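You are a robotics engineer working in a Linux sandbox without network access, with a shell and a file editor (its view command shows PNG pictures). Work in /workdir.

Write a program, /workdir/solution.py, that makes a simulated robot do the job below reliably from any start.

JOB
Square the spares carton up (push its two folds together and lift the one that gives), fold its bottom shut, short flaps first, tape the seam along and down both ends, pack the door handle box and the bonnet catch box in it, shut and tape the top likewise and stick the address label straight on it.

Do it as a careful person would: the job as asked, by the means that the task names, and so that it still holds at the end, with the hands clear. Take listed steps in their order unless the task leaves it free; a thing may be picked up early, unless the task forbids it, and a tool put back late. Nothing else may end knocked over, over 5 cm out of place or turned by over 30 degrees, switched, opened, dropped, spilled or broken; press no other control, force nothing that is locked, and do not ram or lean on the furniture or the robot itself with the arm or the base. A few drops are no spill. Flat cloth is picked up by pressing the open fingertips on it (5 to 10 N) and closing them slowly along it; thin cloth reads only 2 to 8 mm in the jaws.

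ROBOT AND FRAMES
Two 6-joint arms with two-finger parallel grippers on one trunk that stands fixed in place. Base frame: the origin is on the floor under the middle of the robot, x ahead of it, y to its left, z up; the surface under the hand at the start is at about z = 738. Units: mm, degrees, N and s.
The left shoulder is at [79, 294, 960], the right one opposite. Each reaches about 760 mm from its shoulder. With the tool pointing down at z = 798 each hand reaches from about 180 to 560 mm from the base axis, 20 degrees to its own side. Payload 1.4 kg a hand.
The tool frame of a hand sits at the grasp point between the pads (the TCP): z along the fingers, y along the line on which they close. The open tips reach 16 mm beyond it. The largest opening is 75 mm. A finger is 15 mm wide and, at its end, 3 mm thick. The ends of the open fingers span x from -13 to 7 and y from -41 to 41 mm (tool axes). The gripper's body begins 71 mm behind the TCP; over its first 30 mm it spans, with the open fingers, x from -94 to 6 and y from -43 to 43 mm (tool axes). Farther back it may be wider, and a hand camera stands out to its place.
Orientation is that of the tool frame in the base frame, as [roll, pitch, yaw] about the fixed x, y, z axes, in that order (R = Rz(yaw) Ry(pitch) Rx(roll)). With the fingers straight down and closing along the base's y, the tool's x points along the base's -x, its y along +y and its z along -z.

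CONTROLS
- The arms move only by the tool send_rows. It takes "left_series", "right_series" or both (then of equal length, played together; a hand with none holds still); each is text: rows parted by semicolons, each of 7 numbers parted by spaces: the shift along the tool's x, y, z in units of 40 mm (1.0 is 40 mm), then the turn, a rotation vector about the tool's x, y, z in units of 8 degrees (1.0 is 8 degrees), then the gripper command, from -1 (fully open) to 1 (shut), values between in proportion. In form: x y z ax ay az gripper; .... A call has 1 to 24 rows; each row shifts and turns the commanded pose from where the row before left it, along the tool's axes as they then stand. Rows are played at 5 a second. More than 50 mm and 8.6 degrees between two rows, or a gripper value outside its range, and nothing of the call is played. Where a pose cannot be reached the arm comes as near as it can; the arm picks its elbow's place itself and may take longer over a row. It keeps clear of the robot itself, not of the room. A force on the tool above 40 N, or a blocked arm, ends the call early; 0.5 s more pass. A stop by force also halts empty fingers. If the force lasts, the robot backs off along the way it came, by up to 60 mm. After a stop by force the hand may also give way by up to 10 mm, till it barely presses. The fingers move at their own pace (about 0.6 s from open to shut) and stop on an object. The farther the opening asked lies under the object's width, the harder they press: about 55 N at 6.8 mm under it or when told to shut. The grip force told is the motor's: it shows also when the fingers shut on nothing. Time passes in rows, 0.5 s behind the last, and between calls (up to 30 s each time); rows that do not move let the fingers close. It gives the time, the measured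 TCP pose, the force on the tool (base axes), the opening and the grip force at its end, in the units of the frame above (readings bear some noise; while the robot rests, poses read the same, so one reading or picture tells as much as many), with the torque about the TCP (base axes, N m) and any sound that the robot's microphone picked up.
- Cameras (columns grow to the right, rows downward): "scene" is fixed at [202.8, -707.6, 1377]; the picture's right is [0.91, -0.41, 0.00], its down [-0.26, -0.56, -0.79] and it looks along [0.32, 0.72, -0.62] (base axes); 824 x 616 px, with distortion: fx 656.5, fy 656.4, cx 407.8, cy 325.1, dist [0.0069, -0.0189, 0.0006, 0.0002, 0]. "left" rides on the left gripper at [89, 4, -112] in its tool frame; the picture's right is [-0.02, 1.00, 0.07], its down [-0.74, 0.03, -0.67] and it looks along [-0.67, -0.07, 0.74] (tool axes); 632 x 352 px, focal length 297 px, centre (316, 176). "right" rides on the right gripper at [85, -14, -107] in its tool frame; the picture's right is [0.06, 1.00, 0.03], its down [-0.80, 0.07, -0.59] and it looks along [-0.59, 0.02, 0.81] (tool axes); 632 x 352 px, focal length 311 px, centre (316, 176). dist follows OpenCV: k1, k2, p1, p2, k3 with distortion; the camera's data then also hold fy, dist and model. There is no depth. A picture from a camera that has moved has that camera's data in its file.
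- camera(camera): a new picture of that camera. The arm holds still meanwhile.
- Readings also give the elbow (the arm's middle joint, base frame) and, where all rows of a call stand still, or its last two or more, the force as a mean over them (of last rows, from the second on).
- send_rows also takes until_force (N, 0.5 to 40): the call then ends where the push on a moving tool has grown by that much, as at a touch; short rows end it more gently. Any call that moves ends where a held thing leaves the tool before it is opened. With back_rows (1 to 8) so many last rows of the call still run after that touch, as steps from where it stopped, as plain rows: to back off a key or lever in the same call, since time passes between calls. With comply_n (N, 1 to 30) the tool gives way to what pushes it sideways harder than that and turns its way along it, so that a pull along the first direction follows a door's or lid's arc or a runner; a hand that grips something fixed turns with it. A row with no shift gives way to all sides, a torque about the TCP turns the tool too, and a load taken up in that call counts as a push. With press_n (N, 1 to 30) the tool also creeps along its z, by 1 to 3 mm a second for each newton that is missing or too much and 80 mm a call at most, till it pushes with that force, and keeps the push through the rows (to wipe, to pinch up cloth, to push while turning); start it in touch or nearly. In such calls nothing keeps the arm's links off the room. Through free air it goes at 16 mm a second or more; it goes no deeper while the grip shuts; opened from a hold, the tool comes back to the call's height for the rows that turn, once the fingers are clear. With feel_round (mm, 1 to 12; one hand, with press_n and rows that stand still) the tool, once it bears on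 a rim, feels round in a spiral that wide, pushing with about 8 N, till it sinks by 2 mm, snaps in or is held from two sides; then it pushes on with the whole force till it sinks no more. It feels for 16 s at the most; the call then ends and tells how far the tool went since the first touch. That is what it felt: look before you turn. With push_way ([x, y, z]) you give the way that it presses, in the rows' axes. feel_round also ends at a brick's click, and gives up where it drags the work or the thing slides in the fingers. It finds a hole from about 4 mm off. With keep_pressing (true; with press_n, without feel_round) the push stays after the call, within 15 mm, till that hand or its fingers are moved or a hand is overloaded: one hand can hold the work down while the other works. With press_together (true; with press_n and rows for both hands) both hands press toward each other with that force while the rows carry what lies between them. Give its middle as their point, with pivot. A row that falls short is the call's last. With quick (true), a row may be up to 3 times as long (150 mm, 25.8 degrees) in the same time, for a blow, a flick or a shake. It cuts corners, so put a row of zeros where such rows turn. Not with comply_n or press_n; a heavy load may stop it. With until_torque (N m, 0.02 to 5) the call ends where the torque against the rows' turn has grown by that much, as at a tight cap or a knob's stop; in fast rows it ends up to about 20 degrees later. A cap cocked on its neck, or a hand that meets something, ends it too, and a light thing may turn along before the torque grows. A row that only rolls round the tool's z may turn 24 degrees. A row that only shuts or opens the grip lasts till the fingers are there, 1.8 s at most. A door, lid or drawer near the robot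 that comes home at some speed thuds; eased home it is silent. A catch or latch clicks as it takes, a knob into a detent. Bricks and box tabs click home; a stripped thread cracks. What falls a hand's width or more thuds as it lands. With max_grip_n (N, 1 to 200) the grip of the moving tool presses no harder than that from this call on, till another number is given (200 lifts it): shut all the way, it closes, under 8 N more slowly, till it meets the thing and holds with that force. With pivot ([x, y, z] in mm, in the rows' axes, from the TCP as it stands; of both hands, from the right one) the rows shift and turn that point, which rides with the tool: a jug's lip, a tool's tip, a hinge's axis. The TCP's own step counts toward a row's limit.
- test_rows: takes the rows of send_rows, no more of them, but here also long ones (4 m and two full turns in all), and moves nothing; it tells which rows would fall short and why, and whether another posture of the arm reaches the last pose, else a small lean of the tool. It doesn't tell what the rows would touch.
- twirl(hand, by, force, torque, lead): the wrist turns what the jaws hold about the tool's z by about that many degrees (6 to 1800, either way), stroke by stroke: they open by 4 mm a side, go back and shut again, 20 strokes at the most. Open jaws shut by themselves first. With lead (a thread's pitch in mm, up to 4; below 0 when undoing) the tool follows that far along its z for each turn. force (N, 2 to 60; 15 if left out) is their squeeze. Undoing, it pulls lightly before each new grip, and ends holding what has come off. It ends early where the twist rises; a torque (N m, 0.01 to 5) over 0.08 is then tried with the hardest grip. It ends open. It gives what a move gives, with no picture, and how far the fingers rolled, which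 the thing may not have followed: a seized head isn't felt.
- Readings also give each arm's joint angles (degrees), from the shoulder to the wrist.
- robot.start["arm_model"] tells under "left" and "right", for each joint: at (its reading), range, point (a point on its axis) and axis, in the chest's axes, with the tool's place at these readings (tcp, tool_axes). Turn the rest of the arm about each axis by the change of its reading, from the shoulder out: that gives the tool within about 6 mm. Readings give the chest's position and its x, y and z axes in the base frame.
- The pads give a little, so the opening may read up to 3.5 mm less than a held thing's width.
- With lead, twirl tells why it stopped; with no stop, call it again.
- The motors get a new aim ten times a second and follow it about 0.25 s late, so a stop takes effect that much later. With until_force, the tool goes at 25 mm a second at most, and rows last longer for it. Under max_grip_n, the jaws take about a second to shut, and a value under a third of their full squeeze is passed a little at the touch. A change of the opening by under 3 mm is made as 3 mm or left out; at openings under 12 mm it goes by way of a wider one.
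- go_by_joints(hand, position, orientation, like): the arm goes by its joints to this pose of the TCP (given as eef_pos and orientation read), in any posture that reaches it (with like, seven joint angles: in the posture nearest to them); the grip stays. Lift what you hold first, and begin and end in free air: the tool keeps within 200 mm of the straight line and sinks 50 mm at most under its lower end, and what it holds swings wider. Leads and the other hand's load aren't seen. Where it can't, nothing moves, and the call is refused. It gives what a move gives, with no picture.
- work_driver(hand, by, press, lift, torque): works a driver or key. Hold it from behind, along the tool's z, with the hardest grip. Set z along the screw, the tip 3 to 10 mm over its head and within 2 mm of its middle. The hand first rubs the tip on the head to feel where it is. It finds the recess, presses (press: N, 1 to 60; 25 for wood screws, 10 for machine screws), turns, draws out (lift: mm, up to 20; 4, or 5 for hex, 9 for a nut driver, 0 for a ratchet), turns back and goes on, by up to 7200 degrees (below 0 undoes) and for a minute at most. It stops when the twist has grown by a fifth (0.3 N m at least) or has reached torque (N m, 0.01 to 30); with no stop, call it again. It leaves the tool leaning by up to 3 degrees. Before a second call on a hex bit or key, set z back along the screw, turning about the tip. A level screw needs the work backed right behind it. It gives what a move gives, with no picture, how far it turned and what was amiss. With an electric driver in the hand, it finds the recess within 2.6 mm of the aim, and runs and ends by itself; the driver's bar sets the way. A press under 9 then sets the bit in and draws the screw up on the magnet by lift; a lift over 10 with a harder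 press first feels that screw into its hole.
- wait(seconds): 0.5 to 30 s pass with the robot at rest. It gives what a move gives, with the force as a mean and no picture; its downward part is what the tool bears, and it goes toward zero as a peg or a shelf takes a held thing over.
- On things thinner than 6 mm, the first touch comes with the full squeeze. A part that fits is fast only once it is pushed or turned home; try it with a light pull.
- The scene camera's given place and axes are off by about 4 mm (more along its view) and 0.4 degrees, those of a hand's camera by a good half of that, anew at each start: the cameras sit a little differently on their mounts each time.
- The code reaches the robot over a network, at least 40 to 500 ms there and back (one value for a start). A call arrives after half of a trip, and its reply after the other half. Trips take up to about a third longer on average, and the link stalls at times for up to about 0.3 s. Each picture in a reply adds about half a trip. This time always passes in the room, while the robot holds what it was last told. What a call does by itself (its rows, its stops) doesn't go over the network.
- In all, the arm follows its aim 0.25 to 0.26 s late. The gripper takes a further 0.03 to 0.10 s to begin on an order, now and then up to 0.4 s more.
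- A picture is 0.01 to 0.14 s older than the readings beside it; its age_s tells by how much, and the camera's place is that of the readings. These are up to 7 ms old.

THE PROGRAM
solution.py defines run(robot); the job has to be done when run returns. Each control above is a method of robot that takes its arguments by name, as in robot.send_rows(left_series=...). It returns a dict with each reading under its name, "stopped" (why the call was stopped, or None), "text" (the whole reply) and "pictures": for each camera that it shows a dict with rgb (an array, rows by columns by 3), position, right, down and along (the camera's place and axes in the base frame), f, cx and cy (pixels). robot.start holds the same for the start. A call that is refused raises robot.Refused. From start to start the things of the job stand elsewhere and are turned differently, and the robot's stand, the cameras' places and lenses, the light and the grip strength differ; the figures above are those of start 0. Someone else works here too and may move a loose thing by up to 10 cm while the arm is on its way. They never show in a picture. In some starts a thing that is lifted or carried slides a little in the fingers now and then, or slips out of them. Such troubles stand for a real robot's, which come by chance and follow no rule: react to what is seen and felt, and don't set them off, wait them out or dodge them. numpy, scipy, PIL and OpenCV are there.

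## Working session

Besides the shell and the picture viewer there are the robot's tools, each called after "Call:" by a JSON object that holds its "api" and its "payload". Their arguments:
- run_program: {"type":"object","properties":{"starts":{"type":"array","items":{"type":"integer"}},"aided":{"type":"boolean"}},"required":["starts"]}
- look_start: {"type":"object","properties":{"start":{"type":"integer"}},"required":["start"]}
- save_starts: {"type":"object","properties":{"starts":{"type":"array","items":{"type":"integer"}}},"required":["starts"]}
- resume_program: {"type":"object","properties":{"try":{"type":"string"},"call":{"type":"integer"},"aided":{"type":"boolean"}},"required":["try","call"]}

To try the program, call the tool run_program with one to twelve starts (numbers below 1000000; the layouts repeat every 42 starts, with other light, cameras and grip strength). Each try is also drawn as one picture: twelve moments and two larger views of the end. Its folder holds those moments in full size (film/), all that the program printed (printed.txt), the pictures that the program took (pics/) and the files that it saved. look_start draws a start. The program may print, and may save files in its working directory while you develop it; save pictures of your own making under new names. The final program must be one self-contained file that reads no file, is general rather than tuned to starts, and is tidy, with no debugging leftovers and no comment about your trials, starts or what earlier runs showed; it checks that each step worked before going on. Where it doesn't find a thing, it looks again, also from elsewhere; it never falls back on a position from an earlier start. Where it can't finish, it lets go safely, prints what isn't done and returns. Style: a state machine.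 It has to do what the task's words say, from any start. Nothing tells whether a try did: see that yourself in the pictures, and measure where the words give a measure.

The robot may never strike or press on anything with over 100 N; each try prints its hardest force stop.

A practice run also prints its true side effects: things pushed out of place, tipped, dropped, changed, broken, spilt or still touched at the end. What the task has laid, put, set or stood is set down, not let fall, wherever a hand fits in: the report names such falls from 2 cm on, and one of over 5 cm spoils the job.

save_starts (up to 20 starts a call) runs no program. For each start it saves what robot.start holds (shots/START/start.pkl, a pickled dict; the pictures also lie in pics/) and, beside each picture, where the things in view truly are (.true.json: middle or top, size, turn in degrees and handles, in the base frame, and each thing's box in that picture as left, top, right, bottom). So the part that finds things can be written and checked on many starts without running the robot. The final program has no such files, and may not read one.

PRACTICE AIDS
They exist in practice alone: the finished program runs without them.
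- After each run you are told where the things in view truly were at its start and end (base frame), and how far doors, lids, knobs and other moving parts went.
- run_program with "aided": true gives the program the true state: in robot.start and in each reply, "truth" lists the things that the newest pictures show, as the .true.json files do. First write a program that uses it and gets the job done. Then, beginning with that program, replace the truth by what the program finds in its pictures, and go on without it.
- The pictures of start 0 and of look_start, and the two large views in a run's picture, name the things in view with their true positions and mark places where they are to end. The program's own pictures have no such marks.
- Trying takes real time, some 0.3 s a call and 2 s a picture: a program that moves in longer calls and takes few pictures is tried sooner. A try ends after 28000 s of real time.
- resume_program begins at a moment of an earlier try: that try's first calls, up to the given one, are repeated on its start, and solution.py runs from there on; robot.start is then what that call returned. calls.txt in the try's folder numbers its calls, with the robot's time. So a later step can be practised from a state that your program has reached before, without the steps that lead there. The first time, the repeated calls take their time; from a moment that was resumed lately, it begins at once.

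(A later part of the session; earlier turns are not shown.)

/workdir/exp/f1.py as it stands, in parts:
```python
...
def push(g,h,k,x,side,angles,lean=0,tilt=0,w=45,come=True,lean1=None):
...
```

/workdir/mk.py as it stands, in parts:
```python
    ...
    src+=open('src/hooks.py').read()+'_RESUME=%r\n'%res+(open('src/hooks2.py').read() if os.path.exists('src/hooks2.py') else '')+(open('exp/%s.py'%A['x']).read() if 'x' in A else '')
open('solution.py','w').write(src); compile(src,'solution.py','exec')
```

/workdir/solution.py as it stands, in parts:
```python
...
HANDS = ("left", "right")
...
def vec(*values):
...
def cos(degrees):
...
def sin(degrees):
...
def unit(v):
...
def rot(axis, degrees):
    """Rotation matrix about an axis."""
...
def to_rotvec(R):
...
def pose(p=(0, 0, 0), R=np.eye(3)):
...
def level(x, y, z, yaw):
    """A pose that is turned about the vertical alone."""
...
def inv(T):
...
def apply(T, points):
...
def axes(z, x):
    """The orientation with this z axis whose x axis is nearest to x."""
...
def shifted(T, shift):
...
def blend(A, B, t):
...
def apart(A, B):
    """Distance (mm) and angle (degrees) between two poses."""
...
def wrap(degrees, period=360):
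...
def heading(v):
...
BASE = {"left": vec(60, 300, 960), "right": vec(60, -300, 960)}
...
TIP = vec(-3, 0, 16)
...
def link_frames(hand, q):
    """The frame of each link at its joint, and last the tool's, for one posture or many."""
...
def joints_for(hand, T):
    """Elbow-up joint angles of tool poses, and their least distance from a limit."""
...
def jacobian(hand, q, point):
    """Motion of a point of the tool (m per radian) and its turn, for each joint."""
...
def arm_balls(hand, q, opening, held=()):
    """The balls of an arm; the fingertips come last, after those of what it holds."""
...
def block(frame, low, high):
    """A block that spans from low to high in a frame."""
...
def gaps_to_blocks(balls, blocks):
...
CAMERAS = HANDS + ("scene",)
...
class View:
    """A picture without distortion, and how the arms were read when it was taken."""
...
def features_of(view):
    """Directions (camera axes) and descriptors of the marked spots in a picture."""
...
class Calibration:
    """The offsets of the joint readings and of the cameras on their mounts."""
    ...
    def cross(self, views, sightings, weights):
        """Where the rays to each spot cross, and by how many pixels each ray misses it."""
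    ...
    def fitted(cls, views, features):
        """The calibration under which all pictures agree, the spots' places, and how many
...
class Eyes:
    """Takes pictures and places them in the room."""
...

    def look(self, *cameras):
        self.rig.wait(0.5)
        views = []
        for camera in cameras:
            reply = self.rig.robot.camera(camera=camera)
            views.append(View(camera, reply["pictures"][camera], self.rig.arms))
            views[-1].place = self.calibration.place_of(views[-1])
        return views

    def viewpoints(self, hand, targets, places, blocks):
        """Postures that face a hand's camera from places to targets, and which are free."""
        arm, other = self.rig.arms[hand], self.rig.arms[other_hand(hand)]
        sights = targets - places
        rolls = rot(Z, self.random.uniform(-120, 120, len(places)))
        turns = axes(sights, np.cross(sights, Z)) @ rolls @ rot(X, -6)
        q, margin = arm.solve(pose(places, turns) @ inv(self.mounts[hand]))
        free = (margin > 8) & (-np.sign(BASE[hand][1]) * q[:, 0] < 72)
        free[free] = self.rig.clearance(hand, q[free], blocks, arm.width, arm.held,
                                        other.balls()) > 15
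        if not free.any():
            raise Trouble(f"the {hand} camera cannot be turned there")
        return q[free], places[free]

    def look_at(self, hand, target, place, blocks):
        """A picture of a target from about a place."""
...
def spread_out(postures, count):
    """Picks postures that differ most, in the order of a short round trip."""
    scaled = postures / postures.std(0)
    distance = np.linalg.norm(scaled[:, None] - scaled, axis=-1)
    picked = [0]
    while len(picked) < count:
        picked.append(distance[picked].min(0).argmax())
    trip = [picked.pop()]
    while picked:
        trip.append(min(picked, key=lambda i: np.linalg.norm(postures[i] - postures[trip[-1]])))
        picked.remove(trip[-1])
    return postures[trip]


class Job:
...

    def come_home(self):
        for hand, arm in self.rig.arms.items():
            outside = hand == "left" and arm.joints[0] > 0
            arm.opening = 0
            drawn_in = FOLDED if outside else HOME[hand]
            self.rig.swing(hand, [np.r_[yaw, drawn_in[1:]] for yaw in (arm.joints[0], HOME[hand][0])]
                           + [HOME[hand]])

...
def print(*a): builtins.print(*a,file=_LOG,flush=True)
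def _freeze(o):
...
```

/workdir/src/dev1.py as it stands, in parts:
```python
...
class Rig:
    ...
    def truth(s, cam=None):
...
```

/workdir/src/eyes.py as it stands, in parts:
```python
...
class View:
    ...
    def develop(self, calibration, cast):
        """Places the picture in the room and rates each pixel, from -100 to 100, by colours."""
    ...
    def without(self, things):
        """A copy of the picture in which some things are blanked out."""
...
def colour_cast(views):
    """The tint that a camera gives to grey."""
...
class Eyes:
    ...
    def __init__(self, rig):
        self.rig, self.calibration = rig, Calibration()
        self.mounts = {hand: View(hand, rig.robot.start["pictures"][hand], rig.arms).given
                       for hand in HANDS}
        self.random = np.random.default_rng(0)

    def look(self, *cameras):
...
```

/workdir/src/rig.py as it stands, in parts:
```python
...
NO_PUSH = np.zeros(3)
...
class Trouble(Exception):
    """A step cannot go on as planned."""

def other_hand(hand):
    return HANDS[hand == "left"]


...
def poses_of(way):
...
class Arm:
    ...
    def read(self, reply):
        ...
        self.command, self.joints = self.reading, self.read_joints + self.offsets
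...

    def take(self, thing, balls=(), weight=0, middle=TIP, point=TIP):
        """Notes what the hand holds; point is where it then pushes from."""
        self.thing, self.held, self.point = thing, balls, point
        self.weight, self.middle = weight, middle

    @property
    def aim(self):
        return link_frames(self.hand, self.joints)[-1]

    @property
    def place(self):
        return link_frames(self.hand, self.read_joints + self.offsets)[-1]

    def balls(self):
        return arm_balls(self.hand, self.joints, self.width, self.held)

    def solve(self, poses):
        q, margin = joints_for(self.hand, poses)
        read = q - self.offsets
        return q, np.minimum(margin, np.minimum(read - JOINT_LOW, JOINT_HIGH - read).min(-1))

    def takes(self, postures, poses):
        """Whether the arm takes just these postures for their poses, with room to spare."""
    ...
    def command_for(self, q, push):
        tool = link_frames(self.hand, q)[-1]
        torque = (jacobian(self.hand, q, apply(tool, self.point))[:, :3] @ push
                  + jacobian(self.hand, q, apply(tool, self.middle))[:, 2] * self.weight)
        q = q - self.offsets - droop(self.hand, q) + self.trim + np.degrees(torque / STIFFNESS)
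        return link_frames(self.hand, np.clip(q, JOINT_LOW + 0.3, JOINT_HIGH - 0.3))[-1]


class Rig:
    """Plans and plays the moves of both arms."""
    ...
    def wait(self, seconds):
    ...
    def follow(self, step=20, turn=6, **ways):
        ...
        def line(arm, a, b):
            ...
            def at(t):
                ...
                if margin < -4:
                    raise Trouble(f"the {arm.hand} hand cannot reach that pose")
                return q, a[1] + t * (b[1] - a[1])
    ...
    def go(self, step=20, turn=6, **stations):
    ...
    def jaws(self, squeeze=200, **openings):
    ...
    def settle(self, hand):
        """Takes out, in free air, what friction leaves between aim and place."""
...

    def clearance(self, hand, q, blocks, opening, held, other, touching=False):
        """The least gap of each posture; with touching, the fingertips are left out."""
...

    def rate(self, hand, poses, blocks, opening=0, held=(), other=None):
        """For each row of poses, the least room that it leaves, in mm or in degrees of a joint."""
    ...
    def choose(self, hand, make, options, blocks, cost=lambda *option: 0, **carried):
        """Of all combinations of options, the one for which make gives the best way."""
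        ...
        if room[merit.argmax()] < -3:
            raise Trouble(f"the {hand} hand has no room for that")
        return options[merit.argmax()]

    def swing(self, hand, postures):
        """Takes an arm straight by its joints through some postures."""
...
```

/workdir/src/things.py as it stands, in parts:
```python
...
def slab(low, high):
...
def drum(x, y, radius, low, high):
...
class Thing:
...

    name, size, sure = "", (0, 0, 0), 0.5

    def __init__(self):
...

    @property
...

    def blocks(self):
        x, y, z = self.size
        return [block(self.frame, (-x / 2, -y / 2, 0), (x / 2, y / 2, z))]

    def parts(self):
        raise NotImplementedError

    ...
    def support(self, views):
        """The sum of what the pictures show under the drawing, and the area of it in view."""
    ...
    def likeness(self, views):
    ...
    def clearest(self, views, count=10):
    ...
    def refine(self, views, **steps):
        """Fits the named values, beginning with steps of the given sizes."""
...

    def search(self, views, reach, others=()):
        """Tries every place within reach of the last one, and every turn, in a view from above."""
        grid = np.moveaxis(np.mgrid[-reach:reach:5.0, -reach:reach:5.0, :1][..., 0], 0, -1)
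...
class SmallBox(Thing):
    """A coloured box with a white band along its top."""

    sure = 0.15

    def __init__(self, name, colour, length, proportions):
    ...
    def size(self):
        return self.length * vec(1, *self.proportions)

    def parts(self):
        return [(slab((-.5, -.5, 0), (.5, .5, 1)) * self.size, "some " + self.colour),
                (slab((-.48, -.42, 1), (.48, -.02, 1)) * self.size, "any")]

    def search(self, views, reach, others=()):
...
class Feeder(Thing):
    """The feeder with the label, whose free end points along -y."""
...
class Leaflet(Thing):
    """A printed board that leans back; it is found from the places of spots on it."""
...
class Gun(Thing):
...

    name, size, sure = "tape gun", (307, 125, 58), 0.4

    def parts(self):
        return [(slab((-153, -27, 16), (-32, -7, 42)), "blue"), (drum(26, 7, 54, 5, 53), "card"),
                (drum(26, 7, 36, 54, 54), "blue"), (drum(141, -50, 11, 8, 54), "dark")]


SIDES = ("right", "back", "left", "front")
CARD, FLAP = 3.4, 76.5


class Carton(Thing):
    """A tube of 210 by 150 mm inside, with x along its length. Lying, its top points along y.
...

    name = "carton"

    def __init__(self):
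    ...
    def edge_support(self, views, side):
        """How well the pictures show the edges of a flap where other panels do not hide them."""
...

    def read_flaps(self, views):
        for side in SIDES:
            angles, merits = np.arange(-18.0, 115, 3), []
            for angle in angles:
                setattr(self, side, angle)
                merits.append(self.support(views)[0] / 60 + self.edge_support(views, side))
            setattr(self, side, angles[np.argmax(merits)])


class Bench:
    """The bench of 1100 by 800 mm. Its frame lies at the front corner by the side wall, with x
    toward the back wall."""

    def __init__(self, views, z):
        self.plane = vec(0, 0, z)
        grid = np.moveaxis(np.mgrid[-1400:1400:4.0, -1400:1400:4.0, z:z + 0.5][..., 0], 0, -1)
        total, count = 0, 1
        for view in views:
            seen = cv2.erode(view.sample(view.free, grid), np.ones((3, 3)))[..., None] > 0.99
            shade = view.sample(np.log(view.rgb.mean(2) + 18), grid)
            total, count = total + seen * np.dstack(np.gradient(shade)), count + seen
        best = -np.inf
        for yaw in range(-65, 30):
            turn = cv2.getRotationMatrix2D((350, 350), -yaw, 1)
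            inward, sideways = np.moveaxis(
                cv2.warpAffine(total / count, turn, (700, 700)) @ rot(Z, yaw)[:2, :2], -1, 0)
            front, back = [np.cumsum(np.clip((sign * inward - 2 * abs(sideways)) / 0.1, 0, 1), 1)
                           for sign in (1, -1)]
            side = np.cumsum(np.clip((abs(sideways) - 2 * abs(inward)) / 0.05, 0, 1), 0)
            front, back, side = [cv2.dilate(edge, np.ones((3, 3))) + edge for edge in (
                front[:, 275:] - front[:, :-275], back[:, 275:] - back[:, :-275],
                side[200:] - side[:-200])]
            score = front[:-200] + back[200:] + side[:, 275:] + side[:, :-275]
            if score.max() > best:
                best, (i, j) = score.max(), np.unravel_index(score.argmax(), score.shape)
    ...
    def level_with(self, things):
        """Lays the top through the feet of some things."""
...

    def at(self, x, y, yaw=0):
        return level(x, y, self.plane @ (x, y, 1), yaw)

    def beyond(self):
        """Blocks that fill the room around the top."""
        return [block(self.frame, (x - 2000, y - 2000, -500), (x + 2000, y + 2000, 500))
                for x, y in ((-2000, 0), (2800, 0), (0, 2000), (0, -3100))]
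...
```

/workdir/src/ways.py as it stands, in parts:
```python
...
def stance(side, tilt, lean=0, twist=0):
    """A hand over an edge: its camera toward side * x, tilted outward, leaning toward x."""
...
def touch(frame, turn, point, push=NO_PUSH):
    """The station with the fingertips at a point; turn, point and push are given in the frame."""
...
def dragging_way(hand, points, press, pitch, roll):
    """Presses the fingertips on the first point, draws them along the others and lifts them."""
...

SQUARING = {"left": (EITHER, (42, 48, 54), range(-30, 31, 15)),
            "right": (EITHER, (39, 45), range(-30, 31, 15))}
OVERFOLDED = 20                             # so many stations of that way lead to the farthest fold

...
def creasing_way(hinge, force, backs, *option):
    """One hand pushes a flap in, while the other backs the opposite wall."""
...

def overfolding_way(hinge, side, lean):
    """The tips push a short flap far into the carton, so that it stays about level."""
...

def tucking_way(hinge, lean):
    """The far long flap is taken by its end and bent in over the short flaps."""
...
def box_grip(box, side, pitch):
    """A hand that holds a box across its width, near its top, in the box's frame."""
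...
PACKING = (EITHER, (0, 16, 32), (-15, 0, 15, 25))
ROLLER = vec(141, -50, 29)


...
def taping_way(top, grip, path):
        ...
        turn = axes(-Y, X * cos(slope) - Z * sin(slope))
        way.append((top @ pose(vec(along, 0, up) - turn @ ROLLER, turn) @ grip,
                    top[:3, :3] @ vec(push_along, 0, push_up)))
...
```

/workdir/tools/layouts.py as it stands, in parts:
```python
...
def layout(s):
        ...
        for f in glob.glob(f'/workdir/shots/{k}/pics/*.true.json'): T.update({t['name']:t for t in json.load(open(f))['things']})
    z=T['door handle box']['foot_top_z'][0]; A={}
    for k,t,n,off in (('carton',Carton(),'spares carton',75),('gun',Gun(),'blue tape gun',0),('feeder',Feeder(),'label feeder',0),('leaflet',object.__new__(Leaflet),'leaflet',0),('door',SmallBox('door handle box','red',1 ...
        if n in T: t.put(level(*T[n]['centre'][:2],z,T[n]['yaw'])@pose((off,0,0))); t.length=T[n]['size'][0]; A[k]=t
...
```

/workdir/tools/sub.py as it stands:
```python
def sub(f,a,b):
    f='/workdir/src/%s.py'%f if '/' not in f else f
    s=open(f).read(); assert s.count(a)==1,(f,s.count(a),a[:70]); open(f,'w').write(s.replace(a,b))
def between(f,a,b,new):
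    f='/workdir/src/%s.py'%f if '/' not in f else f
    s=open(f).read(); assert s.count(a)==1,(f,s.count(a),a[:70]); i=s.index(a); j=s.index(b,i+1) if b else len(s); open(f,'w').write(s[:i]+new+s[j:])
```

```bash
cd /workdir && python3 - <<'P'
exec(open('/workdir/tools/sub.py').read())
between('ways','def overfolding_way','def tucking_way','''def overfolding_way(hinge, side, tilt):
    """The tips push a short flap far into the carton, so that it stays about level."""
    return [touch(hinge, stance(side, max(tilt, 36 - a / 4), 3 * side),
                  (36 * side, 6 * cos(a) - 52 * sin(a), 52 * cos(a) + 6 * sin(a)),
                  -force * vec(0, cos(min(a, 130)), sin(min(a, 130))))
            for a, force in ((10, 0), (40, 0), (70, 3), (90, 5), (115, 5), (135, 5), (148, 6), (120, 3),
                             (90, 0), (50, 0), (10, 0))]


''')
sub('things','''    def search(self, views, reach, others=()):
        """Tries''','''    def fit(self, views):
        self.refine(views, x=6, y=6, yaw=4)

    def follow(self, views, bench, reach, others):
        """Finds the thing at or within reach of its last place, and tells whether it is sure."""
        here, elsewhere = copy.copy(self), copy.copy(self)
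        here.fit(views)
        if here.likeness(views) < 0.85:
            elsewhere.search(views, reach, others)
            elsewhere.put(bench.at(elsewhere.x, elsewhere.y, elsewhere.yaw))
            elsewhere.fit(views)
            if elsewhere.support(views)[0] > 1.05 * max(here.support(views)[0], 0):
                here = elsewhere
        found = here.likeness(here.clearest(views, 2)) > self.sure
        if found:
            vars(self).update(vars(here))
        return found

    def search(self, views, reach, others=()):
        """Tries''')
between('things','    def read_flaps','class Bench','''    def read_flaps(self, views):
        for side in SIDES:
            angles, merits = np.arange(-18.0, 115, 3), []
            for angle in angles:
                setattr(self, side, angle)
                merits.append(self.support(views)[0] / 60 + self.edge_support(views, side))
            setattr(self, side, angles[np.argmax(merits)])

    def open_to(self, skew):
        """Opens the lying tube about its lower wall."""
        self.put(self.frame @ pose(75 * (cos(skew) - cos(self.skew)) * X))
        self.skew = skew

    def search(self, views, reach, others=()):
        yaw = self.yaw
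        super().search(views, reach, others)
        if self.skew >= 20:
            self.yaw = yaw

    def fit(self, views):
        def merit(skew):
            self.open_to(skew)
            return self.support(views)[0]

        if self.lying:
            self.open_to(max((2.0, 30.0, 55.0, 85.0), key=merit))
        self.refine(views, x=15, y=15, yaw=6)
        if self.skew >= 20:
            for _ in range(2):
                self.read_flaps(views)
                self.refine(views, x=5, y=5, yaw=3, skew=4)


''')
sub('things','    name = "carton"\n','    name, sure = "carton", 0.7\n')
sub('things','''    def parts(self):
        raise''','''    def balls(self):
        """Balls that fill the thing, in its frame."""
        x, y, z = self.size
        return np.array([(a, 0, z / 2, 0.55 * y) for a in np.linspace(0.4 * y - x / 2, x / 2 - 0.4 * y, 4)])

    def parts(self):
        raise''')
sub('things','''(drum(141, -50, 11, 8, 54), "dark")]
''','''(drum(141, -50, 11, 8, 54), "dark")]

    def balls(self):
        return np.array([(26 + 30 * cos(a), 7 + 30 * sin(a), 29, 30) for a in range(0, 360, 60)]
                        + [(141, -50, 15, 15), (141, -50, 43, 15), (110, -15, 29, 29)]
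                        + [(x, -17, 29, 17) for x in (-60, -100, -140)])
''')
between('eyes','    def look(self','    def viewpoints','''    def look(self, *cameras):
        self.rig.wait(0.5)
        views = [View(camera, self.rig.robot.camera(camera=camera)["pictures"][camera], self.rig.arms)
                 for camera in cameras]
        for view in views:
            view.develop(self.calibration, self.casts[view.camera])
        return views

    def calibrate(self, views, features):
        """Sets cameras and arms right from pictures, and gives the places of their spots."""
        self.calibration, spots, agreeing = Calibration.fitted(views, features)
        for camera in CAMERAS:
            self.casts[camera] = colour_cast([view for view in views if view.camera == camera])
        for view in views:
            view.develop(self.calibration, self.casts[view.camera])
        for hand, arm in self.rig.arms.items():
            arm.joints = arm.joints + self.calibration.offsets[hand] - arm.offsets
            arm.offsets = self.calibration.offsets[hand]
        for hand in HANDS:
            if sum(count > 20 for view, count in zip(views, agreeing) if view.camera == hand) < 10:
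                raise Trouble(f"the pictures of the {hand} camera do not agree")
        return spots

''')
sub('eyes','''        self.random = np.random.default_rng(0)
''','''        self.casts, self.random = dict.fromkeys(CAMERAS, 0), np.random.default_rng(0)
''')
sub('rig','''    def take(self, thing, balls=(), weight=0, middle=TIP, point=TIP):
        """Notes what the hand holds; point is where it then pushes from."""
        self.thing, self.held, self.point = thing, balls, point
        self.weight, self.middle = weight, middle
''','''    def take(self, thing, grip=None):
        """Notes what the hand holds, by which grip, and from which point it then pushes."""
        self.thing, self.grip, self.held, self.point = thing, grip, (), TIP
        if thing:
            balls = thing.balls()
            self.held = np.c_[apply(inv(grip), balls[:, :3]), balls[:, 3]]
            self.point = apply(inv(grip), thing.point)
''')
sub('rig','''        torque = (jacobian(self.hand, q, apply(tool, self.point))[:, :3] @ push
                  + jacobian(self.hand, q, apply(tool, self.middle))[:, 2] * self.weight)
''','''        torque = jacobian(self.hand, q, apply(tool, self.point))[:, :3] @ push
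        if self.thing:
            balance = apply(tool @ inv(self.grip), self.thing.balance)
            torque += jacobian(self.hand, q, balance)[:, 2] * self.thing.weight
''')
sub('things','''    name, size, sure = "", (0, 0, 0), 0.5
''','''    name, size = "", (0, 0, 0)
    sure = 0.5                              # the likeness from which it counts as found
    weight, squeeze = 0, 200                # N
    balance = point = vec(0, 0, 20)         # its centre of gravity, and where it bears on the work
''')
sub('things','''    sure = 0.15
''','''    sure, weight, squeeze = 0.15, 1.5, 20
''')
sub('things','''"tape gun", (307, 125, 58), 0.4
''','''"tape gun", (307, 125, 58), 0.4
    weight, balance, point, girth = 4.5, vec(10, 0, 29), vec(141, -50, 29), 22
''')
sub('things','''        return self.length * vec(1, *self.proportions)
''','''        return self.length * vec(1, *self.proportions)

    @property
    def girth(self):
        return self.size[1]
''')
sub('ways','ROLLER = vec(141, -50, 29)\n','')
sub('ways','turn @ ROLLER','turn @ Gun.point')
sub('things','''    def at(self, x, y, yaw=0):
        return level(x, y, self.plane @ (x, y, 1), yaw)
''','''    def at(self, x, y, yaw=0):
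        return level(x, y, self.plane @ (x, y, 1), yaw)

    def places(self, xs, ys, yaws):
        return np.array([self.at(*place) for place in itertools.product(xs, ys, yaws)])
''')
P
cat > src/job.py <<'P'


# ---------------------------------------------------------------- looking and handling

HOME = {"left": vec(-50, -5, 95, 80, 0, 0), "right": vec(36, -18, 108, 80, 0, 0)}
REST = {"left": vec(-35, -38, 108, 85, 0, 0), "right": vec(-5, -38, 108, 85, 0, 0)}
FOLDED = vec(0, -55, 112, 85, 0, 0)
UNSEEN_ROOM = [block(np.eye(4), (0, -1500, 0), (1500, 1500, 855)),
               block(level(158, 321, 0, -38), (0, 0, 0), (1500, 900, 2500)),
               block(np.eye(4), (520, -1500, 0), (1500, 1500, 1040)),
               block(np.eye(4), (290, -1500, 0), (1500, -400, 1040))]
SURVEY = {"left": [(330, 170), (560, 100), (420, -130)],
          "right": [(300, 250), (560, 100), (420, -130), (450, -560), (190, -520)]}
# Where the carton stands (x, y, yaw) for each piece of work, so that both arms reach well.
STANDS = {"short": (378, -70, -72), "long": (390, -70, -39), "tape": (415, -85, -49),
          "turn": (400, -85, -55), "pack": (385, -35, -50)}


def spread_out(postures, count):
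    """Picks postures that differ most, in the order of a short round trip."""
    scaled = postures / postures.std(0)
    distance = np.linalg.norm(scaled[:, None] - scaled, axis=-1)
    picked = [0]
    while len(picked) < count:
        picked.append(distance[picked].min(0).argmax())
    trip = [picked.pop()]
    while picked:
        trip.append(min(picked, key=lambda i: np.linalg.norm(postures[i] - postures[trip[-1]])))
        picked.remove(trip[-1])
    return postures[trip]


def patch(low, high):
    """Points that cover a rectangle just above the bench."""
    return np.mgrid[low[0]:high[0]:9j, low[1]:high[1]:7j, 20:21].reshape(3, -1).T


def room_for(points, frames, blocks):
    """For each frame, how far the points, given in that frame, stay from the blocks."""
    return gaps_to_blocks((apply(frames, points), 0), blocks).min(-1)


def effort(start, goals):
    """A measure, in mm, of the way from a pose on the bench to each of some others."""
    turn = np.degrees(np.arccos(np.clip(goals[..., :3, 0] @ start[:3, 0], -1, 1)))
    return np.linalg.norm(goals[..., :3, 3] - start[:3, 3], axis=-1) + 2 * turn


def from_above(frames, grips):
    """For each frame and grip, the poses over the grip and at it."""
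    at = frames[..., None, :, :] @ grips
    return np.stack([pose(65 * Z) @ at, at], -3)


class Worker:
    """Knows where the things are, and handles them."""

    def __init__(self, robot):
        self.rig = Rig(robot)
        self.eyes, self.arms = Eyes(self.rig), self.rig.arms
        self.carton, self.gun, self.feeder = Carton(), Gun(), Feeder()
        self.boxes = [SmallBox("door handle box", "red", 128.0, (.346, .276)),
                      SmallBox("bonnet catch box", "blue", 84.0, (.611, .447))]
        self.bench = self.leaflet = None
        self.packed = []

    def things(self, *but):
        """The things that stand on the bench."""
        away = [*but, *self.packed, *[arm.thing for arm in self.arms.values()]]
        return [thing for thing in (self.carton, self.gun, self.feeder, self.leaflet, *self.boxes)
                if thing not in away]

    def blocks(self, *but):
        return [part for thing in self.things(*but) for part in thing.blocks()]

    def room(self, *but):
        return self.bench.blocks() + self.blocks(*but) if self.leaflet else UNSEEN_ROOM

    def rest(self, hand):
        self.rig.travel(hand, link_frames(hand, REST[hand])[-1], self.room())

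    def travel(self, hand, goal):
        try:
            self.rig.travel(hand, goal, self.room())
        except NoRoom:
            if self.arms[other_hand(hand)].busy:
                raise
            self.rest(other_hand(hand))
            self.rig.travel(hand, goal, self.room())

    def plan(self, hand, make, options, but=(), **demands):
        """The best of a hand's ways; the things named in but may be touched."""
        return make(*self.rig.choose(hand, make, options, self.room(*but), **demands))

    def plan_both(self, make, options, cost):
        """The best ways of both hands at the carton, with the hands brought to their start."""
        ways, other = {}, None
        for hand in HANDS:
            ways[hand] = self.plan(hand, partial(make, hand), options, [self.carton],
                                   cost=partial(cost, hand), other=other)
            other = arm_balls(hand, joints_for(hand, poses_of(ways[hand]))[0], 0)
        return ways

    def begin(self, ways, **openings):
        self.rig.jaws(**dict.fromkeys(ways, 0) | openings)
        for hand, way in ways.items():
            self.travel(hand, way[0])
        for hand, way in ways.items():
            if apart(self.arms[hand].aim, poses_of(way)[0])[0] > 1:
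                self.rig.travel(hand, way[0], self.room())

    def along(self, ways, first, last, step=8):
        self.rig.follow(step, 5, **{hand: way[first:last] for hand, way in ways.items()})

    def look_over(self, thing, hands, attempt=0):
        views = []
        for hand in hands:
            toward = unit((BASE[hand] - thing.middle) * (1, 1, 0))
            place = (thing.middle + Z * (330 + 25 * attempt)
                     + rot(Z, 55 * attempt * (-1) ** attempt) @ toward * thing.stand_off)
            try:
                views += self.eyes.look_at(hand, thing.middle, place, self.room())
            except NoRoom:
                continue
        return views + (self.eyes.look("scene") if thing is self.carton or attempt else [])

    def find_in(self, views, thing, reach=170):
        alike = [other for other in self.things(thing) if other in (self.gun, self.feeder)
                 and (thing is not self.carton or other is self.gun)]
        return thing.follow([view.without(alike) for view in views], self.bench, reach,
                            self.bench.beyond() + [part for other in alike for part in other.blocks()])

    def locate(self, thing, hands=HANDS):
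        """Looks where a thing is now; if it is not seen, it looks again from elsewhere."""
        for attempt, reach in enumerate((170, 250, 500, 700)):
            views = self.look_over(thing, hands, attempt)
            if views and self.find_in(views, thing, reach):
                return views
        raise Trouble(f"the {thing.name} was not found")

    def pick(self, hand, thing, grip, views):
        """Takes a thing that the views have just shown, after a last look from above it."""
        rig, seen_at = self.rig, thing.frame
        rig.jaws(**{hand: min(thing.girth + 26, 75)})
        self.travel(hand, shifted(seen_at @ grip, 65 * Z))
        rig.settle(hand)
        last = self.eyes.look(hand)
        if not self.find_in(last, thing) or effort(seen_at, thing.frame) > 25:
            raise Trouble(f"the {thing.name} is no longer where it was")
        self.find_in(views + last, thing)
        rig.go(10, **{hand: thing.frame @ grip})
        rig.settle(hand)
        for _ in range(2):
            rig.jaws(thing.squeeze, **{hand: 0})
        if abs(self.arms[hand].width + 1 - thing.girth) > 7:
            raise Trouble(f"the {thing.name} is not in the jaws as it should be")
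        self.arms[hand].take(thing, grip)

    def put_down(self, hand, goal):
        rig, arm = self.rig, self.arms[hand]
        thing, at = arm.thing, goal @ arm.grip
        rig.go(10, **{hand: shifted(at, 15 * Z)})
        rig.settle(hand)
        rig.go(5, **{hand: (at, -Z * thing.weight)})
        thing.put(goal)
        arm.take(None)
        arm.push = NO_PUSH
        rig.jaws(**{hand: min(thing.girth + 20, 75)})
        rig.go(12, **{hand: shifted(at, 65 * Z)})

    def grip_room(self, hand, thing, frames, grips, *but):
        """The room that each grip has on the thing in each frame."""
        return self.rig.rate(hand, from_above(frames, grips), self.room(thing, *but),
                             min(thing.girth + 26, 75))

    def carry(self, thing, hands, grips, goals, views):
        """Carries a thing to the first of the goals that a hand can take it to, if there is one."""
        for hand in hands:
            here = self.grip_room(hand, thing, thing.frame, grips)
            usable = here > min(6, max(here.max() - 1, -1))
            for goal in goals if usable.any() else ():
                room = np.minimum(self.grip_room(hand, thing, goal, grips[usable]), 10)
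                if room.max() > 2:
                    self.pick(hand, thing, grips[usable][room.argmax()], views)
                    arm = self.arms[hand]
                    self.rig.go(8, **{hand: shifted(arm.aim, thing.lift * Z)})
                    if thing is not self.gun:
                        self.travel(hand, shifted(goal @ arm.grip, thing.lift * Z))
                    self.put_down(hand, goal)
                    return True
        return False

    def draw_nearer(self, box, grips):
        """Draws a box by a fingertip on its top to where it can be gripped."""
        outline = patch(-box.size / 2, box.size / 2)
        span = range(-240, 241, 20)
        goals = self.bench.places(box.x + vec(*span), box.y + vec(*span), [box.yaw])
        goals = goals[room_for(outline, goals, self.bench.beyond()) > 10]
        gripped = np.max([self.grip_room(hand, box, goals, grips).max(1) for hand in HANDS], 0) > 14
        for goal in sorted(goals[gripped], key=partial(effort, box.frame)):
            gaps = room_for(outline, np.linspace(box.frame, goal, 12), self.blocks(box))
            ends = [apply(frame, Z * (box.size[2] + 2)) for frame in (box.frame, goal)]
            for hand in HANDS if gaps.min() >= min(8, gaps[0] - 2) else ():
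                try:
                    ways = {hand: self.plan(hand, partial(dragging_way, hand, ends, 3), DRAGGING, [box],
                                            cost=lambda pitch, roll: pitch / 4 + abs(roll) / 9)}
                except NoRoom:
                    continue
                self.begin(ways)
                return self.along(ways, 1, None)
        raise Trouble(f"the {box.name} is out of reach")

    def park(self, box, zones):
        """Puts a box outside some zones, where the left hand can take it up for packing."""
        outline = patch(-box.size / 2, box.size / 2)
        with_fingers = patch(-box.size / 2 - 20 * Y, box.size / 2 + 20 * Y)
        grips = box_grips(box, (0, 15, 30, 45))
        for _ in range(4):
            views = self.locate(box, [min(HANDS, key=lambda h: np.linalg.norm(BASE[h] - box.middle))])
            goals = self.bench.places(range(200, 620, 20), range(-100, 420, 20), range(0, 360, 20))
            goals = goals[room_for(outline, goals, zones + self.bench.beyond()) > 8]
            goals = goals[room_for(with_fingers, goals, self.blocks(box)) > 8]
            handy = self.grip_room("left", box, goals, box_grips(box), self.carton).max(1) > 9
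            order = np.argsort(effort(box.frame, goals) - 1000 * handy)
            if self.carry(box, HANDS, grips, goals[order][:300], views):
                return
            self.draw_nearer(box, grips)
        raise Trouble(f"the {box.name} could not be moved")

    def stand_for(self, work):
        """Where the carton is to stand for some work, and the ground that this work takes."""
        x, y, yaw = STANDS[work]
        ground = ((-118, -170), (118, 135)) if work == "turn" else ((-122, -92), (122, 92))
        frames = self.bench.places(range(x - 20, x + 70, 5), range(y - 130, y + 40, 10), [yaw])
        inside = np.minimum(apply(inv(self.bench.frame), frames[:, :3, 3])[:, 0], 92)
        clear = np.minimum(room_for(patch(*ground), frames, self.blocks(self.carton, *self.boxes)), 5)
        off = np.linalg.norm((frames[:, :2, 3] - (x, y)) * (1, 0.5), axis=1)
        frame = frames[np.argmax(3 * (inside + clear) - off)]
        return frame, block(frame, (*ground[0], 0), (*ground[1], 100))

    def slide(self, goal):
        """Slides the standing carton between the fingertips, and looks where it has got to."""
        for _ in range(3):
            if effort(self.carton.frame, goal) < 20:
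                return
            ways = self.plan_both(partial(sliding_way, self.carton, goal), CLAMPING,
                                  lambda hand, side, tilt, lean: abs(abs(lean) - 25) / 3)
            self.begin(ways)
            self.along(ways, 1, 4)
            self.rig.steer({hand: way[3] for hand, way in ways.items()}, goal[:3, 0])
            self.carton.put(goal)
            self.along(ways, 4, None)
            self.locate(self.carton)
        if effort(self.carton.frame, goal) > 35:
            raise Trouble("the carton does not slide where it should")

    def crease(self, sides, force, seconds):
        """Folds two opposite flaps in, one after the other."""
        def make(hand, *option):
            hinge = self.carton.hinge(sides[HANDS.index(hand)])
            return [station for folder in HANDS
                    for station in creasing_way(hinge, force, hand != folder, *option)]

        ways = self.plan_both(make, CREASING, lambda hand, side, tilt, lean: 0.6 * abs(lean))
        half = len(ways["left"]) // 2
        self.begin(ways)
        for side, first in zip(sides, (0, half)):
            self.along(ways, first, first + CREASED, 6)
            self.rig.wait(seconds)
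            setattr(self.carton, side, 50.0)
            self.along(ways, first + CREASED, first + half, 12)


def box_grips(box, pitches=(6, 0, 12)):
    return np.array([box_grip(box, side, pitch) for pitch in pitches for side in EITHER])


# ---------------------------------------------------------------- the job

class Job(Worker):
    """The state machine: each state does a step, checks it, and names the next state."""

    def __init__(self, robot):
        super().__init__(robot)
        self.views, self.features, self.gun_place = [], [], None

    def come_home(self):
        for hand, arm in self.arms.items():
            drawn_in = FOLDED if hand == "left" and arm.joints[0] > 0 else HOME[hand]
            arm.opening = 0
            self.rig.swing(hand, [np.r_[yaw, drawn_in[1:]] for yaw in (arm.joints[0], HOME[hand][0])]
                           + [HOME[hand]])
        return "survey"

    def look_around(self):
        """Takes pictures of the bench from many postures of each arm."""
        def keep(views):
            self.views += views
            self.features += [features_of(view) for view in views]

        rig, eyes, random = self.rig, self.eyes, self.eyes.random
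        keep(eyes.look(*CAMERAS))
        for hand in HANDS[::-1]:
            marked = [vec(500, -200, 820)]
            for view, (rays, _) in zip(self.views, self.features):
                rays = rays @ view.place[:3, :3].T
                marked += list(view.place[:3, 3] + rays * (820 - view.place[2, 3]) / rays[:, 2:])
            middle = np.median([p for p in marked if 250 < p[0] < 950 and -750 < p[1] < 300], 0)
            middle = 0.7 * middle + 0.3 * vec(400, -80, 740)
            places = random.uniform((50, -500, 980), (500, 300, 1280), (15000, 3))
            places = places[np.abs(np.linalg.norm(places - middle, axis=1) - 510) < 210]
            targets = middle + random.uniform(-70, 70, places.shape)
            for q in spread_out(eyes.viewpoints(hand, targets, places, UNSEEN_ROOM)[0], 18):
                rig.travel(hand, link_frames(hand, q)[-1], UNSEEN_ROOM)
                keep(eyes.look(hand))
            for x, y in SURVEY[hand]:
                target = vec(x, y, 760)
                place = target + 370 * Z + 150 * unit(BASE[hand] - target) * (x > 200)
                keep(eyes.look_at(hand, target, place, UNSEEN_ROOM))
            rig.travel(hand, link_frames(hand, HOME[hand])[-1], UNSEEN_ROOM)

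    def survey(self):
        """Calibrates the arms and finds the bench and all that is on it."""
        def find(thing, views, **steps):
            thing.search(views, 700, taken)
            if self.bench:
                thing.put(self.bench.at(thing.x, thing.y, thing.yaw))
            thing.refine(thing.clearest(views, 16), x=7, y=7, yaw=4, **steps)
            if thing.likeness(thing.clearest(views, 3)) < thing.sure:
                raise Trouble(f"the {thing.name} was not found")

        self.look_around()
        spots = self.eyes.calibrate(self.views, self.features)
        views, taken, self.bench = self.views[-47:], [], None
        find(self.carton, views, z=6)
        self.bench = Bench(views, self.carton.z)
        taken += self.bench.beyond()
        for thing in (self.gun, self.feeder):
            find(thing, views, z=6)
            taken += thing.blocks()
        self.bench.level_with([self.carton, self.gun, self.feeder])
        views = [view.without([self.gun, self.feeder]) for view in views]
        for box in self.boxes:
            find(box, views, length=8)
        self.leaflet, self.gun_place = Leaflet(spots, self.bench), self.gun.frame
        self.views, self.features = [], []
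        return "lay_out"

    def squares_at(self, frame, margin):
        """Whether the flat carton can be squared and stood up from a pose."""
        carton, room = copy.copy(self.carton), self.room(self.carton, *self.boxes)
        carton.put(frame)
        tube = copy.copy(carton)
        tube.open_to(85)
        steps = [(hand, partial(squaring_way, carton, hand), SQUARING) for hand in HANDS]
        steps.append(("left", partial(standing_way, tube, self.stand_for("short")[0]), STANDING))
        return room_for(patch((-205, -60), (205, 60)), frame, self.bench.beyond()) > 10 and all(
            self.rig.rate(hand, np.array([poses_of(make(*o)) for o in itertools.product(*options)]),
                          room, 20).max() > margin for hand, make, options in steps)

    def lay_out(self):
        """Clears the boxes off the work place and draws the flat carton to where both hands reach."""
        carton, outline = self.carton, patch((-182, -127), (182, 127))
        fixed = self.blocks(carton, *self.boxes)
        goals = self.bench.places(range(380, 500, 20), range(-330, -80, 30), range(-110, -79, 10))
        goals = [(carton.frame, 9)] + [(goal, 18) for goal in
                                       sorted(goals, key=partial(effort, carton.frame))]
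        for (goal, margin), bow in itertools.product(goals, (0, 40, 80)):
            path = np.array([shifted(blend(carton.frame, goal, t),
                                     -bow * min(1, 5 * t, 5 - 5 * t) * self.bench.frame[:3, 0])
                             for t in np.linspace(0, 1, 16)])
            gaps = room_for(outline, path, fixed)
            if gaps.min() >= min(10, gaps[0] - 3) and self.squares_at(goal, margin):
                break
        else:
            raise Trouble("there is no room to square the carton")
        zones = [block(frame, (-182, -127, 0), (182, 127, 100)) for frame in path[1:] if margin > 9]
        zones += [block(goal, (-240, -30, 0), (240, 30, 100))]
        zones += [self.stand_for(work)[1] for work in STANDS]
        for box in sorted(self.boxes, key=lambda box: box.x):
            if room_for(patch(-box.size / 2, box.size / 2), box.frame, zones) < 0:
                self.park(box, zones)
        seen_at = carton.frame
        self.locate(carton)
        if effort(seen_at, carton.frame) > 20:
            return "lay_out"
        if margin == 9:
            return "square"
        path = [frame for frame in path if apart(frame, path[0])[1] < 55]
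        spread = rot(Z, -heading(path[len(path) // 2][:3, 0])) @ Y * 95
        ways = self.plan_both(
            lambda hand, *option: dragging_way(
                hand, [apply(frame, 13 * Z - OUTWARD[hand] * spread) for frame in path], 4, *option),
            DRAGGING, lambda hand, pitch, roll: pitch / 4 + abs(roll) / 9)
        self.begin(ways)
        self.along(ways, 1, None)
        carton.put(path[-1])
        self.locate(carton)
        return "lay_out"

    def square(self):
        """Pushes the folds together, lifts the one that gives and folds it well past square."""
        carton = self.carton
        ways = self.plan_both(
            partial(squaring_way, carton), SQUARING, lambda hand, side, tilt, twist:
            abs(tilt - (48 if hand == "left" else 39)) + abs(twist + 15 * OUTWARD[hand]) / 5)
        self.begin(ways, right=10)
        self.along(ways, 1, 3)
        self.along(ways, 3, 5, 4)
        self.along(ways, 5, 9)
        if self.arms["right"].place[2, 3] < carton.z + 55:
            self.along(ways, 1, 2)
            raise Trouble("the fold did not give")
        self.along(ways, 9, OVERFOLDED)
        self.rig.wait(10)
        self.along(ways, OVERFOLDED, None, 10)
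        carton.open_to(85.0)
        self.locate(carton)
        if carton.skew < 72:
            raise Trouble("the carton did not stay square")
        return "stand_up"

    def stand_up(self):
        """Stands the tube on its top flaps, so that its bottom is uppermost."""
        carton, rig, goal = self.carton, self.rig, self.stand_for("short")[0]
        ways = {"left": self.plan("left", partial(standing_way, carton, goal), STANDING, [carton],
                                  cost=lambda side, lean: abs(lean + 35) / 3, opening=40)}
        self.rest("right")
        self.begin(ways, left=60)
        self.along(ways, 1, 2, 12)
        self.arms["left"].opening = 20
        self.along(ways, 2, 3)
        rig.jaws(left=0)
        if not 1 < self.arms["left"].width < 9:
            raise Trouble("the flap is not in the jaws")
        self.along(ways, 3, -1, 12)
        carton.lying = False
        carton.put(goal)
        rig.jaws(left=45)
        self.along(ways, -1, None, 12)
        self.locate(carton)
        return "fold_short"

    def fold_short(self):
        """Folds the short flaps in, so far that they stay down."""
        carton = self.carton
        self.slide(self.stand_for("short")[0])
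        if min(carton.left, carton.right) < 25:
            self.crease(("left", "right"), 5.5, 1)
            self.locate(carton)
            if min(carton.left, carton.right) < 25:
                raise Trouble("a short flap did not fold")
        ways = self.plan_both(lambda hand, *option: overfolding_way(carton.hinge(hand), *option),
                              (EITHER, (16, 21, 26)), lambda hand, side, tilt: tilt)
        self.begin(ways)
        self.along(ways, 1, 7)
        self.rig.wait(14)
        self.along(ways, 7, None, 10)
        carton.left = carton.right = 85.0
        self.locate(carton)
        if min(carton.left, carton.right) < 66:
            raise Trouble("the short flaps do not stay down")
        return "fold_long"

    def fold_long(self):
        """Folds the long flaps in over the short ones."""
        carton, rig = self.carton, self.rig
        self.slide(self.stand_for("long")[0])
        if carton.back < 28:
            hinge = carton.hinge("back")
            ways = {"left": self.plan("left", partial(tucking_way, hinge), [(-60, -52, -68)], [carton]),
                    "right": self.plan("right", partial(pinning_way, hinge), [(18, 24)], [carton])}
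            self.begin(ways, left=40, right=75)
            self.along(ways, 1, 2, 12)
            rig.jaws(left=0)
            rig.go(8, right=ways["right"][2])
            rig.follow(8, 4, left=ways["left"][2:5])
            rig.wait(10)
            rig.go(left=ways["left"][5])
            rig.jaws(left=40)
            rig.go(12, left=ways["left"][6], right=ways["right"][0])
            carton.back = 35.0
            self.locate(carton)
        self.crease(("back", "front"), 7.5, 10)
        self.locate(carton)
        if min(carton.back, carton.front) < 42:
            raise Trouble("the long flaps do not stay down")
        return "take_gun"

    def run(self):
        state, failures = "come_home", {}
        while state:
            try:
                state = self.step(state)
            except Trouble as trouble:
                print("TROUBLE", state, trouble)
                raise

    def step(self, state):
        return getattr(self, state)()


def run(robot):
    Job(robot).run()
P
python3 - <<'P'
exec(open('/workdir/tools/sub.py').read())
between('ways','SQUARING = {','OVERFOLDED','SQUARING = (EITHER, (39, 48, 54), range(-30, 31, 15))\n')
sub('rig','''def other_hand''','''class NoRoom(Trouble):
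    """A move was not begun, because it is out of reach or something is in its way."""


def other_hand''')
s=open('src/rig.py').read().replace('raise Trouble(f"the {hand} hand','raise NoRoom(f"the {hand} hand').replace('raise Trouble(f"the {arm.hand} hand','raise NoRoom(f"the {arm.hand} hand'); open('src/rig.py','w').write(s)
sub('eyes','raise Trouble(f"the {hand} camera','raise NoRoom(f"the {hand} camera')
sub('rig','''    def balls(self):''','''    @property
    def busy(self):
        return bool(self.thing or self.push.any())

    @property
    def lag(self):
        """From where the point that pushes is, to where it should be."""
        return apply(self.aim, self.point) - apply(self.place, self.point)

    def balls(self):''')
sub('rig','''    def clearance(''','''    def steer(self, stations, squeeze):
        """Brings what both hands squeeze along a direction on to its place against friction."""
        lead = {hand: np.zeros(3) for hand in stations}
        for _ in range(2):
            miss = {hand: (self.arms[hand].lag - lead[hand]) * (1, 1, 0) for hand in stations}
            common = sum(miss.values()) @ squeeze / 2
            for hand in stations:
                lead[hand] += 0.7 * (miss[hand] + (common - miss[hand] @ squeeze) * squeeze)
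            self.go(8, **{hand: (shifted(T, lead[hand]), push) for hand, (T, push) in stations.items()})

    def clearance(''')
sub('things','''    weight, squeeze = 0, 200                # N
''','''    weight, squeeze = 0, 200                # N
    lift, stand_off = 60, 140               # how high it is carried; how far aside it is looked at from
''')
sub('things','''vec(141, -50, 29), 22
''','''vec(141, -50, 29), 22
    lift, stand_off = 15, 30
''')
sub('things','''    def parts(self):
        return [(slab((-59''','''    def blocks(self):
        return super().blocks() + [block(self.frame, (-38, -83, 0), (38, 0, 75))]

    def parts(self):
        return [(slab((-59''')
P
cat > src/hooks2.py <<'P'
_T0=_time.process_time()
def _truth_of(t):
    """true frame of a thing (moved into the calibrated frame once the gauge is known)"""
    T=_R.truth; n={'tape gun':'blue tape gun','address label':'label feeder','carton':'spares carton'}.get(t.name,t.name); G=getattr(_J,'gauge',np.eye(4)); extra=''
    if t.name=='carton':
        T={k.replace('spares carton ',''):v for k,v in T.items() if v['clock']>=_R.last['clock']-12}
        wall=[n for n in ('left wall','right wall','back wall') if n in T][0]
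        w=-unit(T[wall]['axis']); th=T[wall]['now'] if wall!='back wall' else 180-T[wall]['now']
        u=sum(sg*unit(T[n]['axis']) for n,sg in (('back bottom flap',1),('back top flap',-1),('front bottom flap',-1),('front top flap',1)) if n in T)
        R=axes(np.cross(u,w),u); d=R@vec(cos(th),0,sin(th))*75; a=R[:,0]*105
        c=np.mean([vec(*T[n]['pivot'])-o for n,o in (('left wall',-a+d),('right wall',a-d),('back wall',a+d)) if n in T],0); up=w[2]>.5
        fl=[T.get(s+(' top' if up else ' bottom')+' flap',{}).get('now',np.nan) for s in (('right','front','left','back') if up else SIDES)]
        extra='skew %.0f/%.0f rblf '%(t.skew,180-th if up else th)+' '.join('%.0f/%.0f'%(getattr(t,s),a) for s,a in zip(SIDES,fl))+(' TILT %.0f'%np.degrees(np.arccos(w[2])) if .1<abs(w[2])<.997 else '')
        return G@pose(c,rot(Z,heading(u))),t.middle,extra
    return G@level(*T[n]['centre'][:2],T[n]['foot_top_z'][0],T[n]['yaw']),t.frame[:3,3],'tilt %s'%T[n]['tilt'] if T[n]['tilt'] else ''
def _cmp(t,tag=''):
    try: F,p,x=_truth_of(t); e='err %s %.1f %s'%((p-F[:3,3]).round().astype(int),wrap(t.yaw-heading(F[:3,0]),180),x)
    except Exception as ex: e='skew %.0f rblf %s'%(t.skew,[int(getattr(t,s)) for s in SIDES]) if t.name=='carton' else ''
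    print('  see',t.name[:6],'#%d'%_R.pics,'(%.0f %.0f %.0f)'%(t.x,t.y,t.yaw),e,tag)
def _wrap(cls,name,after):
    f=getattr(cls,name)
    def g(self,*a,**k): r=f(self,*a,**k); after(self,r,*a,**k); return r
    setattr(cls,name,g)
_wrap(Thing,'follow',lambda t,r,views,*a:_cmp(t,'%.2f'%t.likeness(t.clearest(views,2))+('' if r else ' NOT FOUND')))
def _gauge(j,r):
    if _R.truth:
        A=np.array([t.frame[:3,3] for t in (j.carton,j.gun,j.feeder,*j.boxes)]); A[0]=j.carton.middle
        _R.truth={k:dict(v,clock=1e9) for k,v in _R.truth.items()}; B=np.array([_truth_of(t)[0][:3,3] for t in (j.carton,j.gun,j.feeder,*j.boxes)]); up=np.array([[0,0,150]])
        R=Rotation.align_vectors(np.r_[A-A.mean(0),up],np.r_[B-B.mean(0),up])[0].as_matrix(); j.gauge=pose(A.mean(0)-R@B.mean(0),R); print('  gauge',A.mean(0)-B.mean(0),to_rotvec(R),'worst',np.abs(apply(j.gauge,B)-A).max(0))
        _R.truth={k:dict(v,clock=0) for k,v in _R.truth.items()}
    print('  bench',j.bench.frame[:3,3],round(heading(j.bench.frame[:3,0])),*['%s (%.0f %.0f %.0f)'%(t.name[:4],t.x,t.y,t.yaw) for t in j.things()])
_wrap(Job,'survey',_gauge)
_VERB=False
def _fol(rig,r,*a,**ways):
    if _VERB:
        C=_J.carton.frame; print('    t%.0f'%_R.last['clock'],*[x for h in ways for x in (h[0],apply(inv(C)@rig.arms[h].place,rig.arms[h].point).round().astype(int),'lag',(rig.arms[h].lag@C[:3,:3]).round().astype(int),'w%.0f'%rig.arms[h].width)],' '.join('%s%.0f'%(''.join(w[0] for w in n.split()[2:4]),t['now']) for n,t in sorted(_R.truth.items()) if abs(t.get('now',0))>2 and t['clock']==_R.last['clock'] and 'k wall' not in n and 'ht wall' not in n and not (_J.carton.lower and 'bottom' in n)))
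_wrap(Rig,'follow',_fol)
_wrap(Rig,'choose',lambda s,r,h,*a,**k:_VERB and print('    choose',h,r if np.ndim(r[0])==0 else ''))
_step=Job.step; _STOP=None
def _st(self,state):
    global _FIRST
    if _RESUME and not _SNAPS: state=self.at_state
    self.at_state=state
    if self.leaflet: self.rig.wait(0.5)
    _SNAPS.append((state,_R.last['clock'],pickle.loads(pickle.dumps(_freeze(self))))); print('%d %s t%.0f cpu%.0f'%(len(_SNAPS)-1,state,_R.last['clock'],_time.process_time()-_T0))
    if (state==_STOP and len(_SNAPS)>1) or not hasattr(self,state): return None
    return _step(self,state)
Job.step=_st
P
python3 - <<'P'
exec(open('/workdir/tools/sub.py').read())
sub('/workdir/mk.py',"open('solution.py','w')","if 'final' not in A: src+='_VERB=%r; _STOP=%r\\n'%('v' in A,A.get('s'))\nopen('solution.py','w')")
P
cat tools/dry.py
```

```text
"""Kinematic dry run: python3 tools/dry.py START | path/to/last.pkl"""
exec(open('/workdir/tools/common.py').read())
import runpy,io,contextlib
class Mock:
    class Refused(Exception): pass
    def __init__(s,a):
        if a.isdigit():
            st,T=load(int(a)); st['truth']=list(T.values())
        else: st=pickle.load(open(a,'rb'))
        s.start=st; s.r=dict(st); s.n=0
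        s.T={h:pose(st[h+'_eef_pos'],Rotation.from_euler('xyz',st[h+'_orientation'],degrees=True).as_matrix()) for h in HANDS}
    def rep(s):
        s.n+=1; s.r=dict(s.r); s.r['stopped']=None
        for h in HANDS:
            s.r[h+'_eef_pos']=s.T[h][:3,3].tolist(); s.r[h+'_orientation']=Rotation.from_matrix(s.T[h][:3,:3]).as_euler('xyz',degrees=True).tolist()
        return s.r
    def send_rows(s,**kw):
        for h in HANDS:
            if h+'_series' in kw:
                for row in kw[h+'_series'].split(';'):
                    v=np.array(row.split(),float); k=3 if kw.get('quick') else 1
                    assert np.linalg.norm(v[:3])*40<50*k and np.linalg.norm(v[3:6])*8<8.6*k,v
                    s.T[h]=s.T[h]@pose(v[:3]*40,from_rotvec(v[3:6]*8)); s.r[h+'_width']=(1-v[6])*37.5
        return s.rep()
    def go_by_joints(s,hand,position,orientation,like=None):
        s.T[hand]=pose(position,Rotation.from_euler('xyz',orientation,degrees=True).as_matrix()); return s.rep()
    def wait(s,**k): return s.rep()
    def camera(s,**k): return dict(pictures=s.r['pictures'],text='',stopped=None)
    def test_rows(s,**k): return s.rep()
m=Mock(sys.argv[1]); os.chdir('/tmp')
out=io.StringIO()
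try:
    with contextlib.redirect_stdout(out): runpy.run_path('/workdir/solution.py')['run'](m)
    print("dry ok",m.n,"calls"); print("".join(l for l in open("out.txt") if l.startswith(("search","#"))))
except BaseException as e:
    import traceback; print("".join(l for l in open("out.txt") if l.startswith(("search","#")))); print([(f.name,f.lineno,f.line[:50]) for f in traceback.extract_tb(e.__traceback__)[2:5]],repr(e))
```

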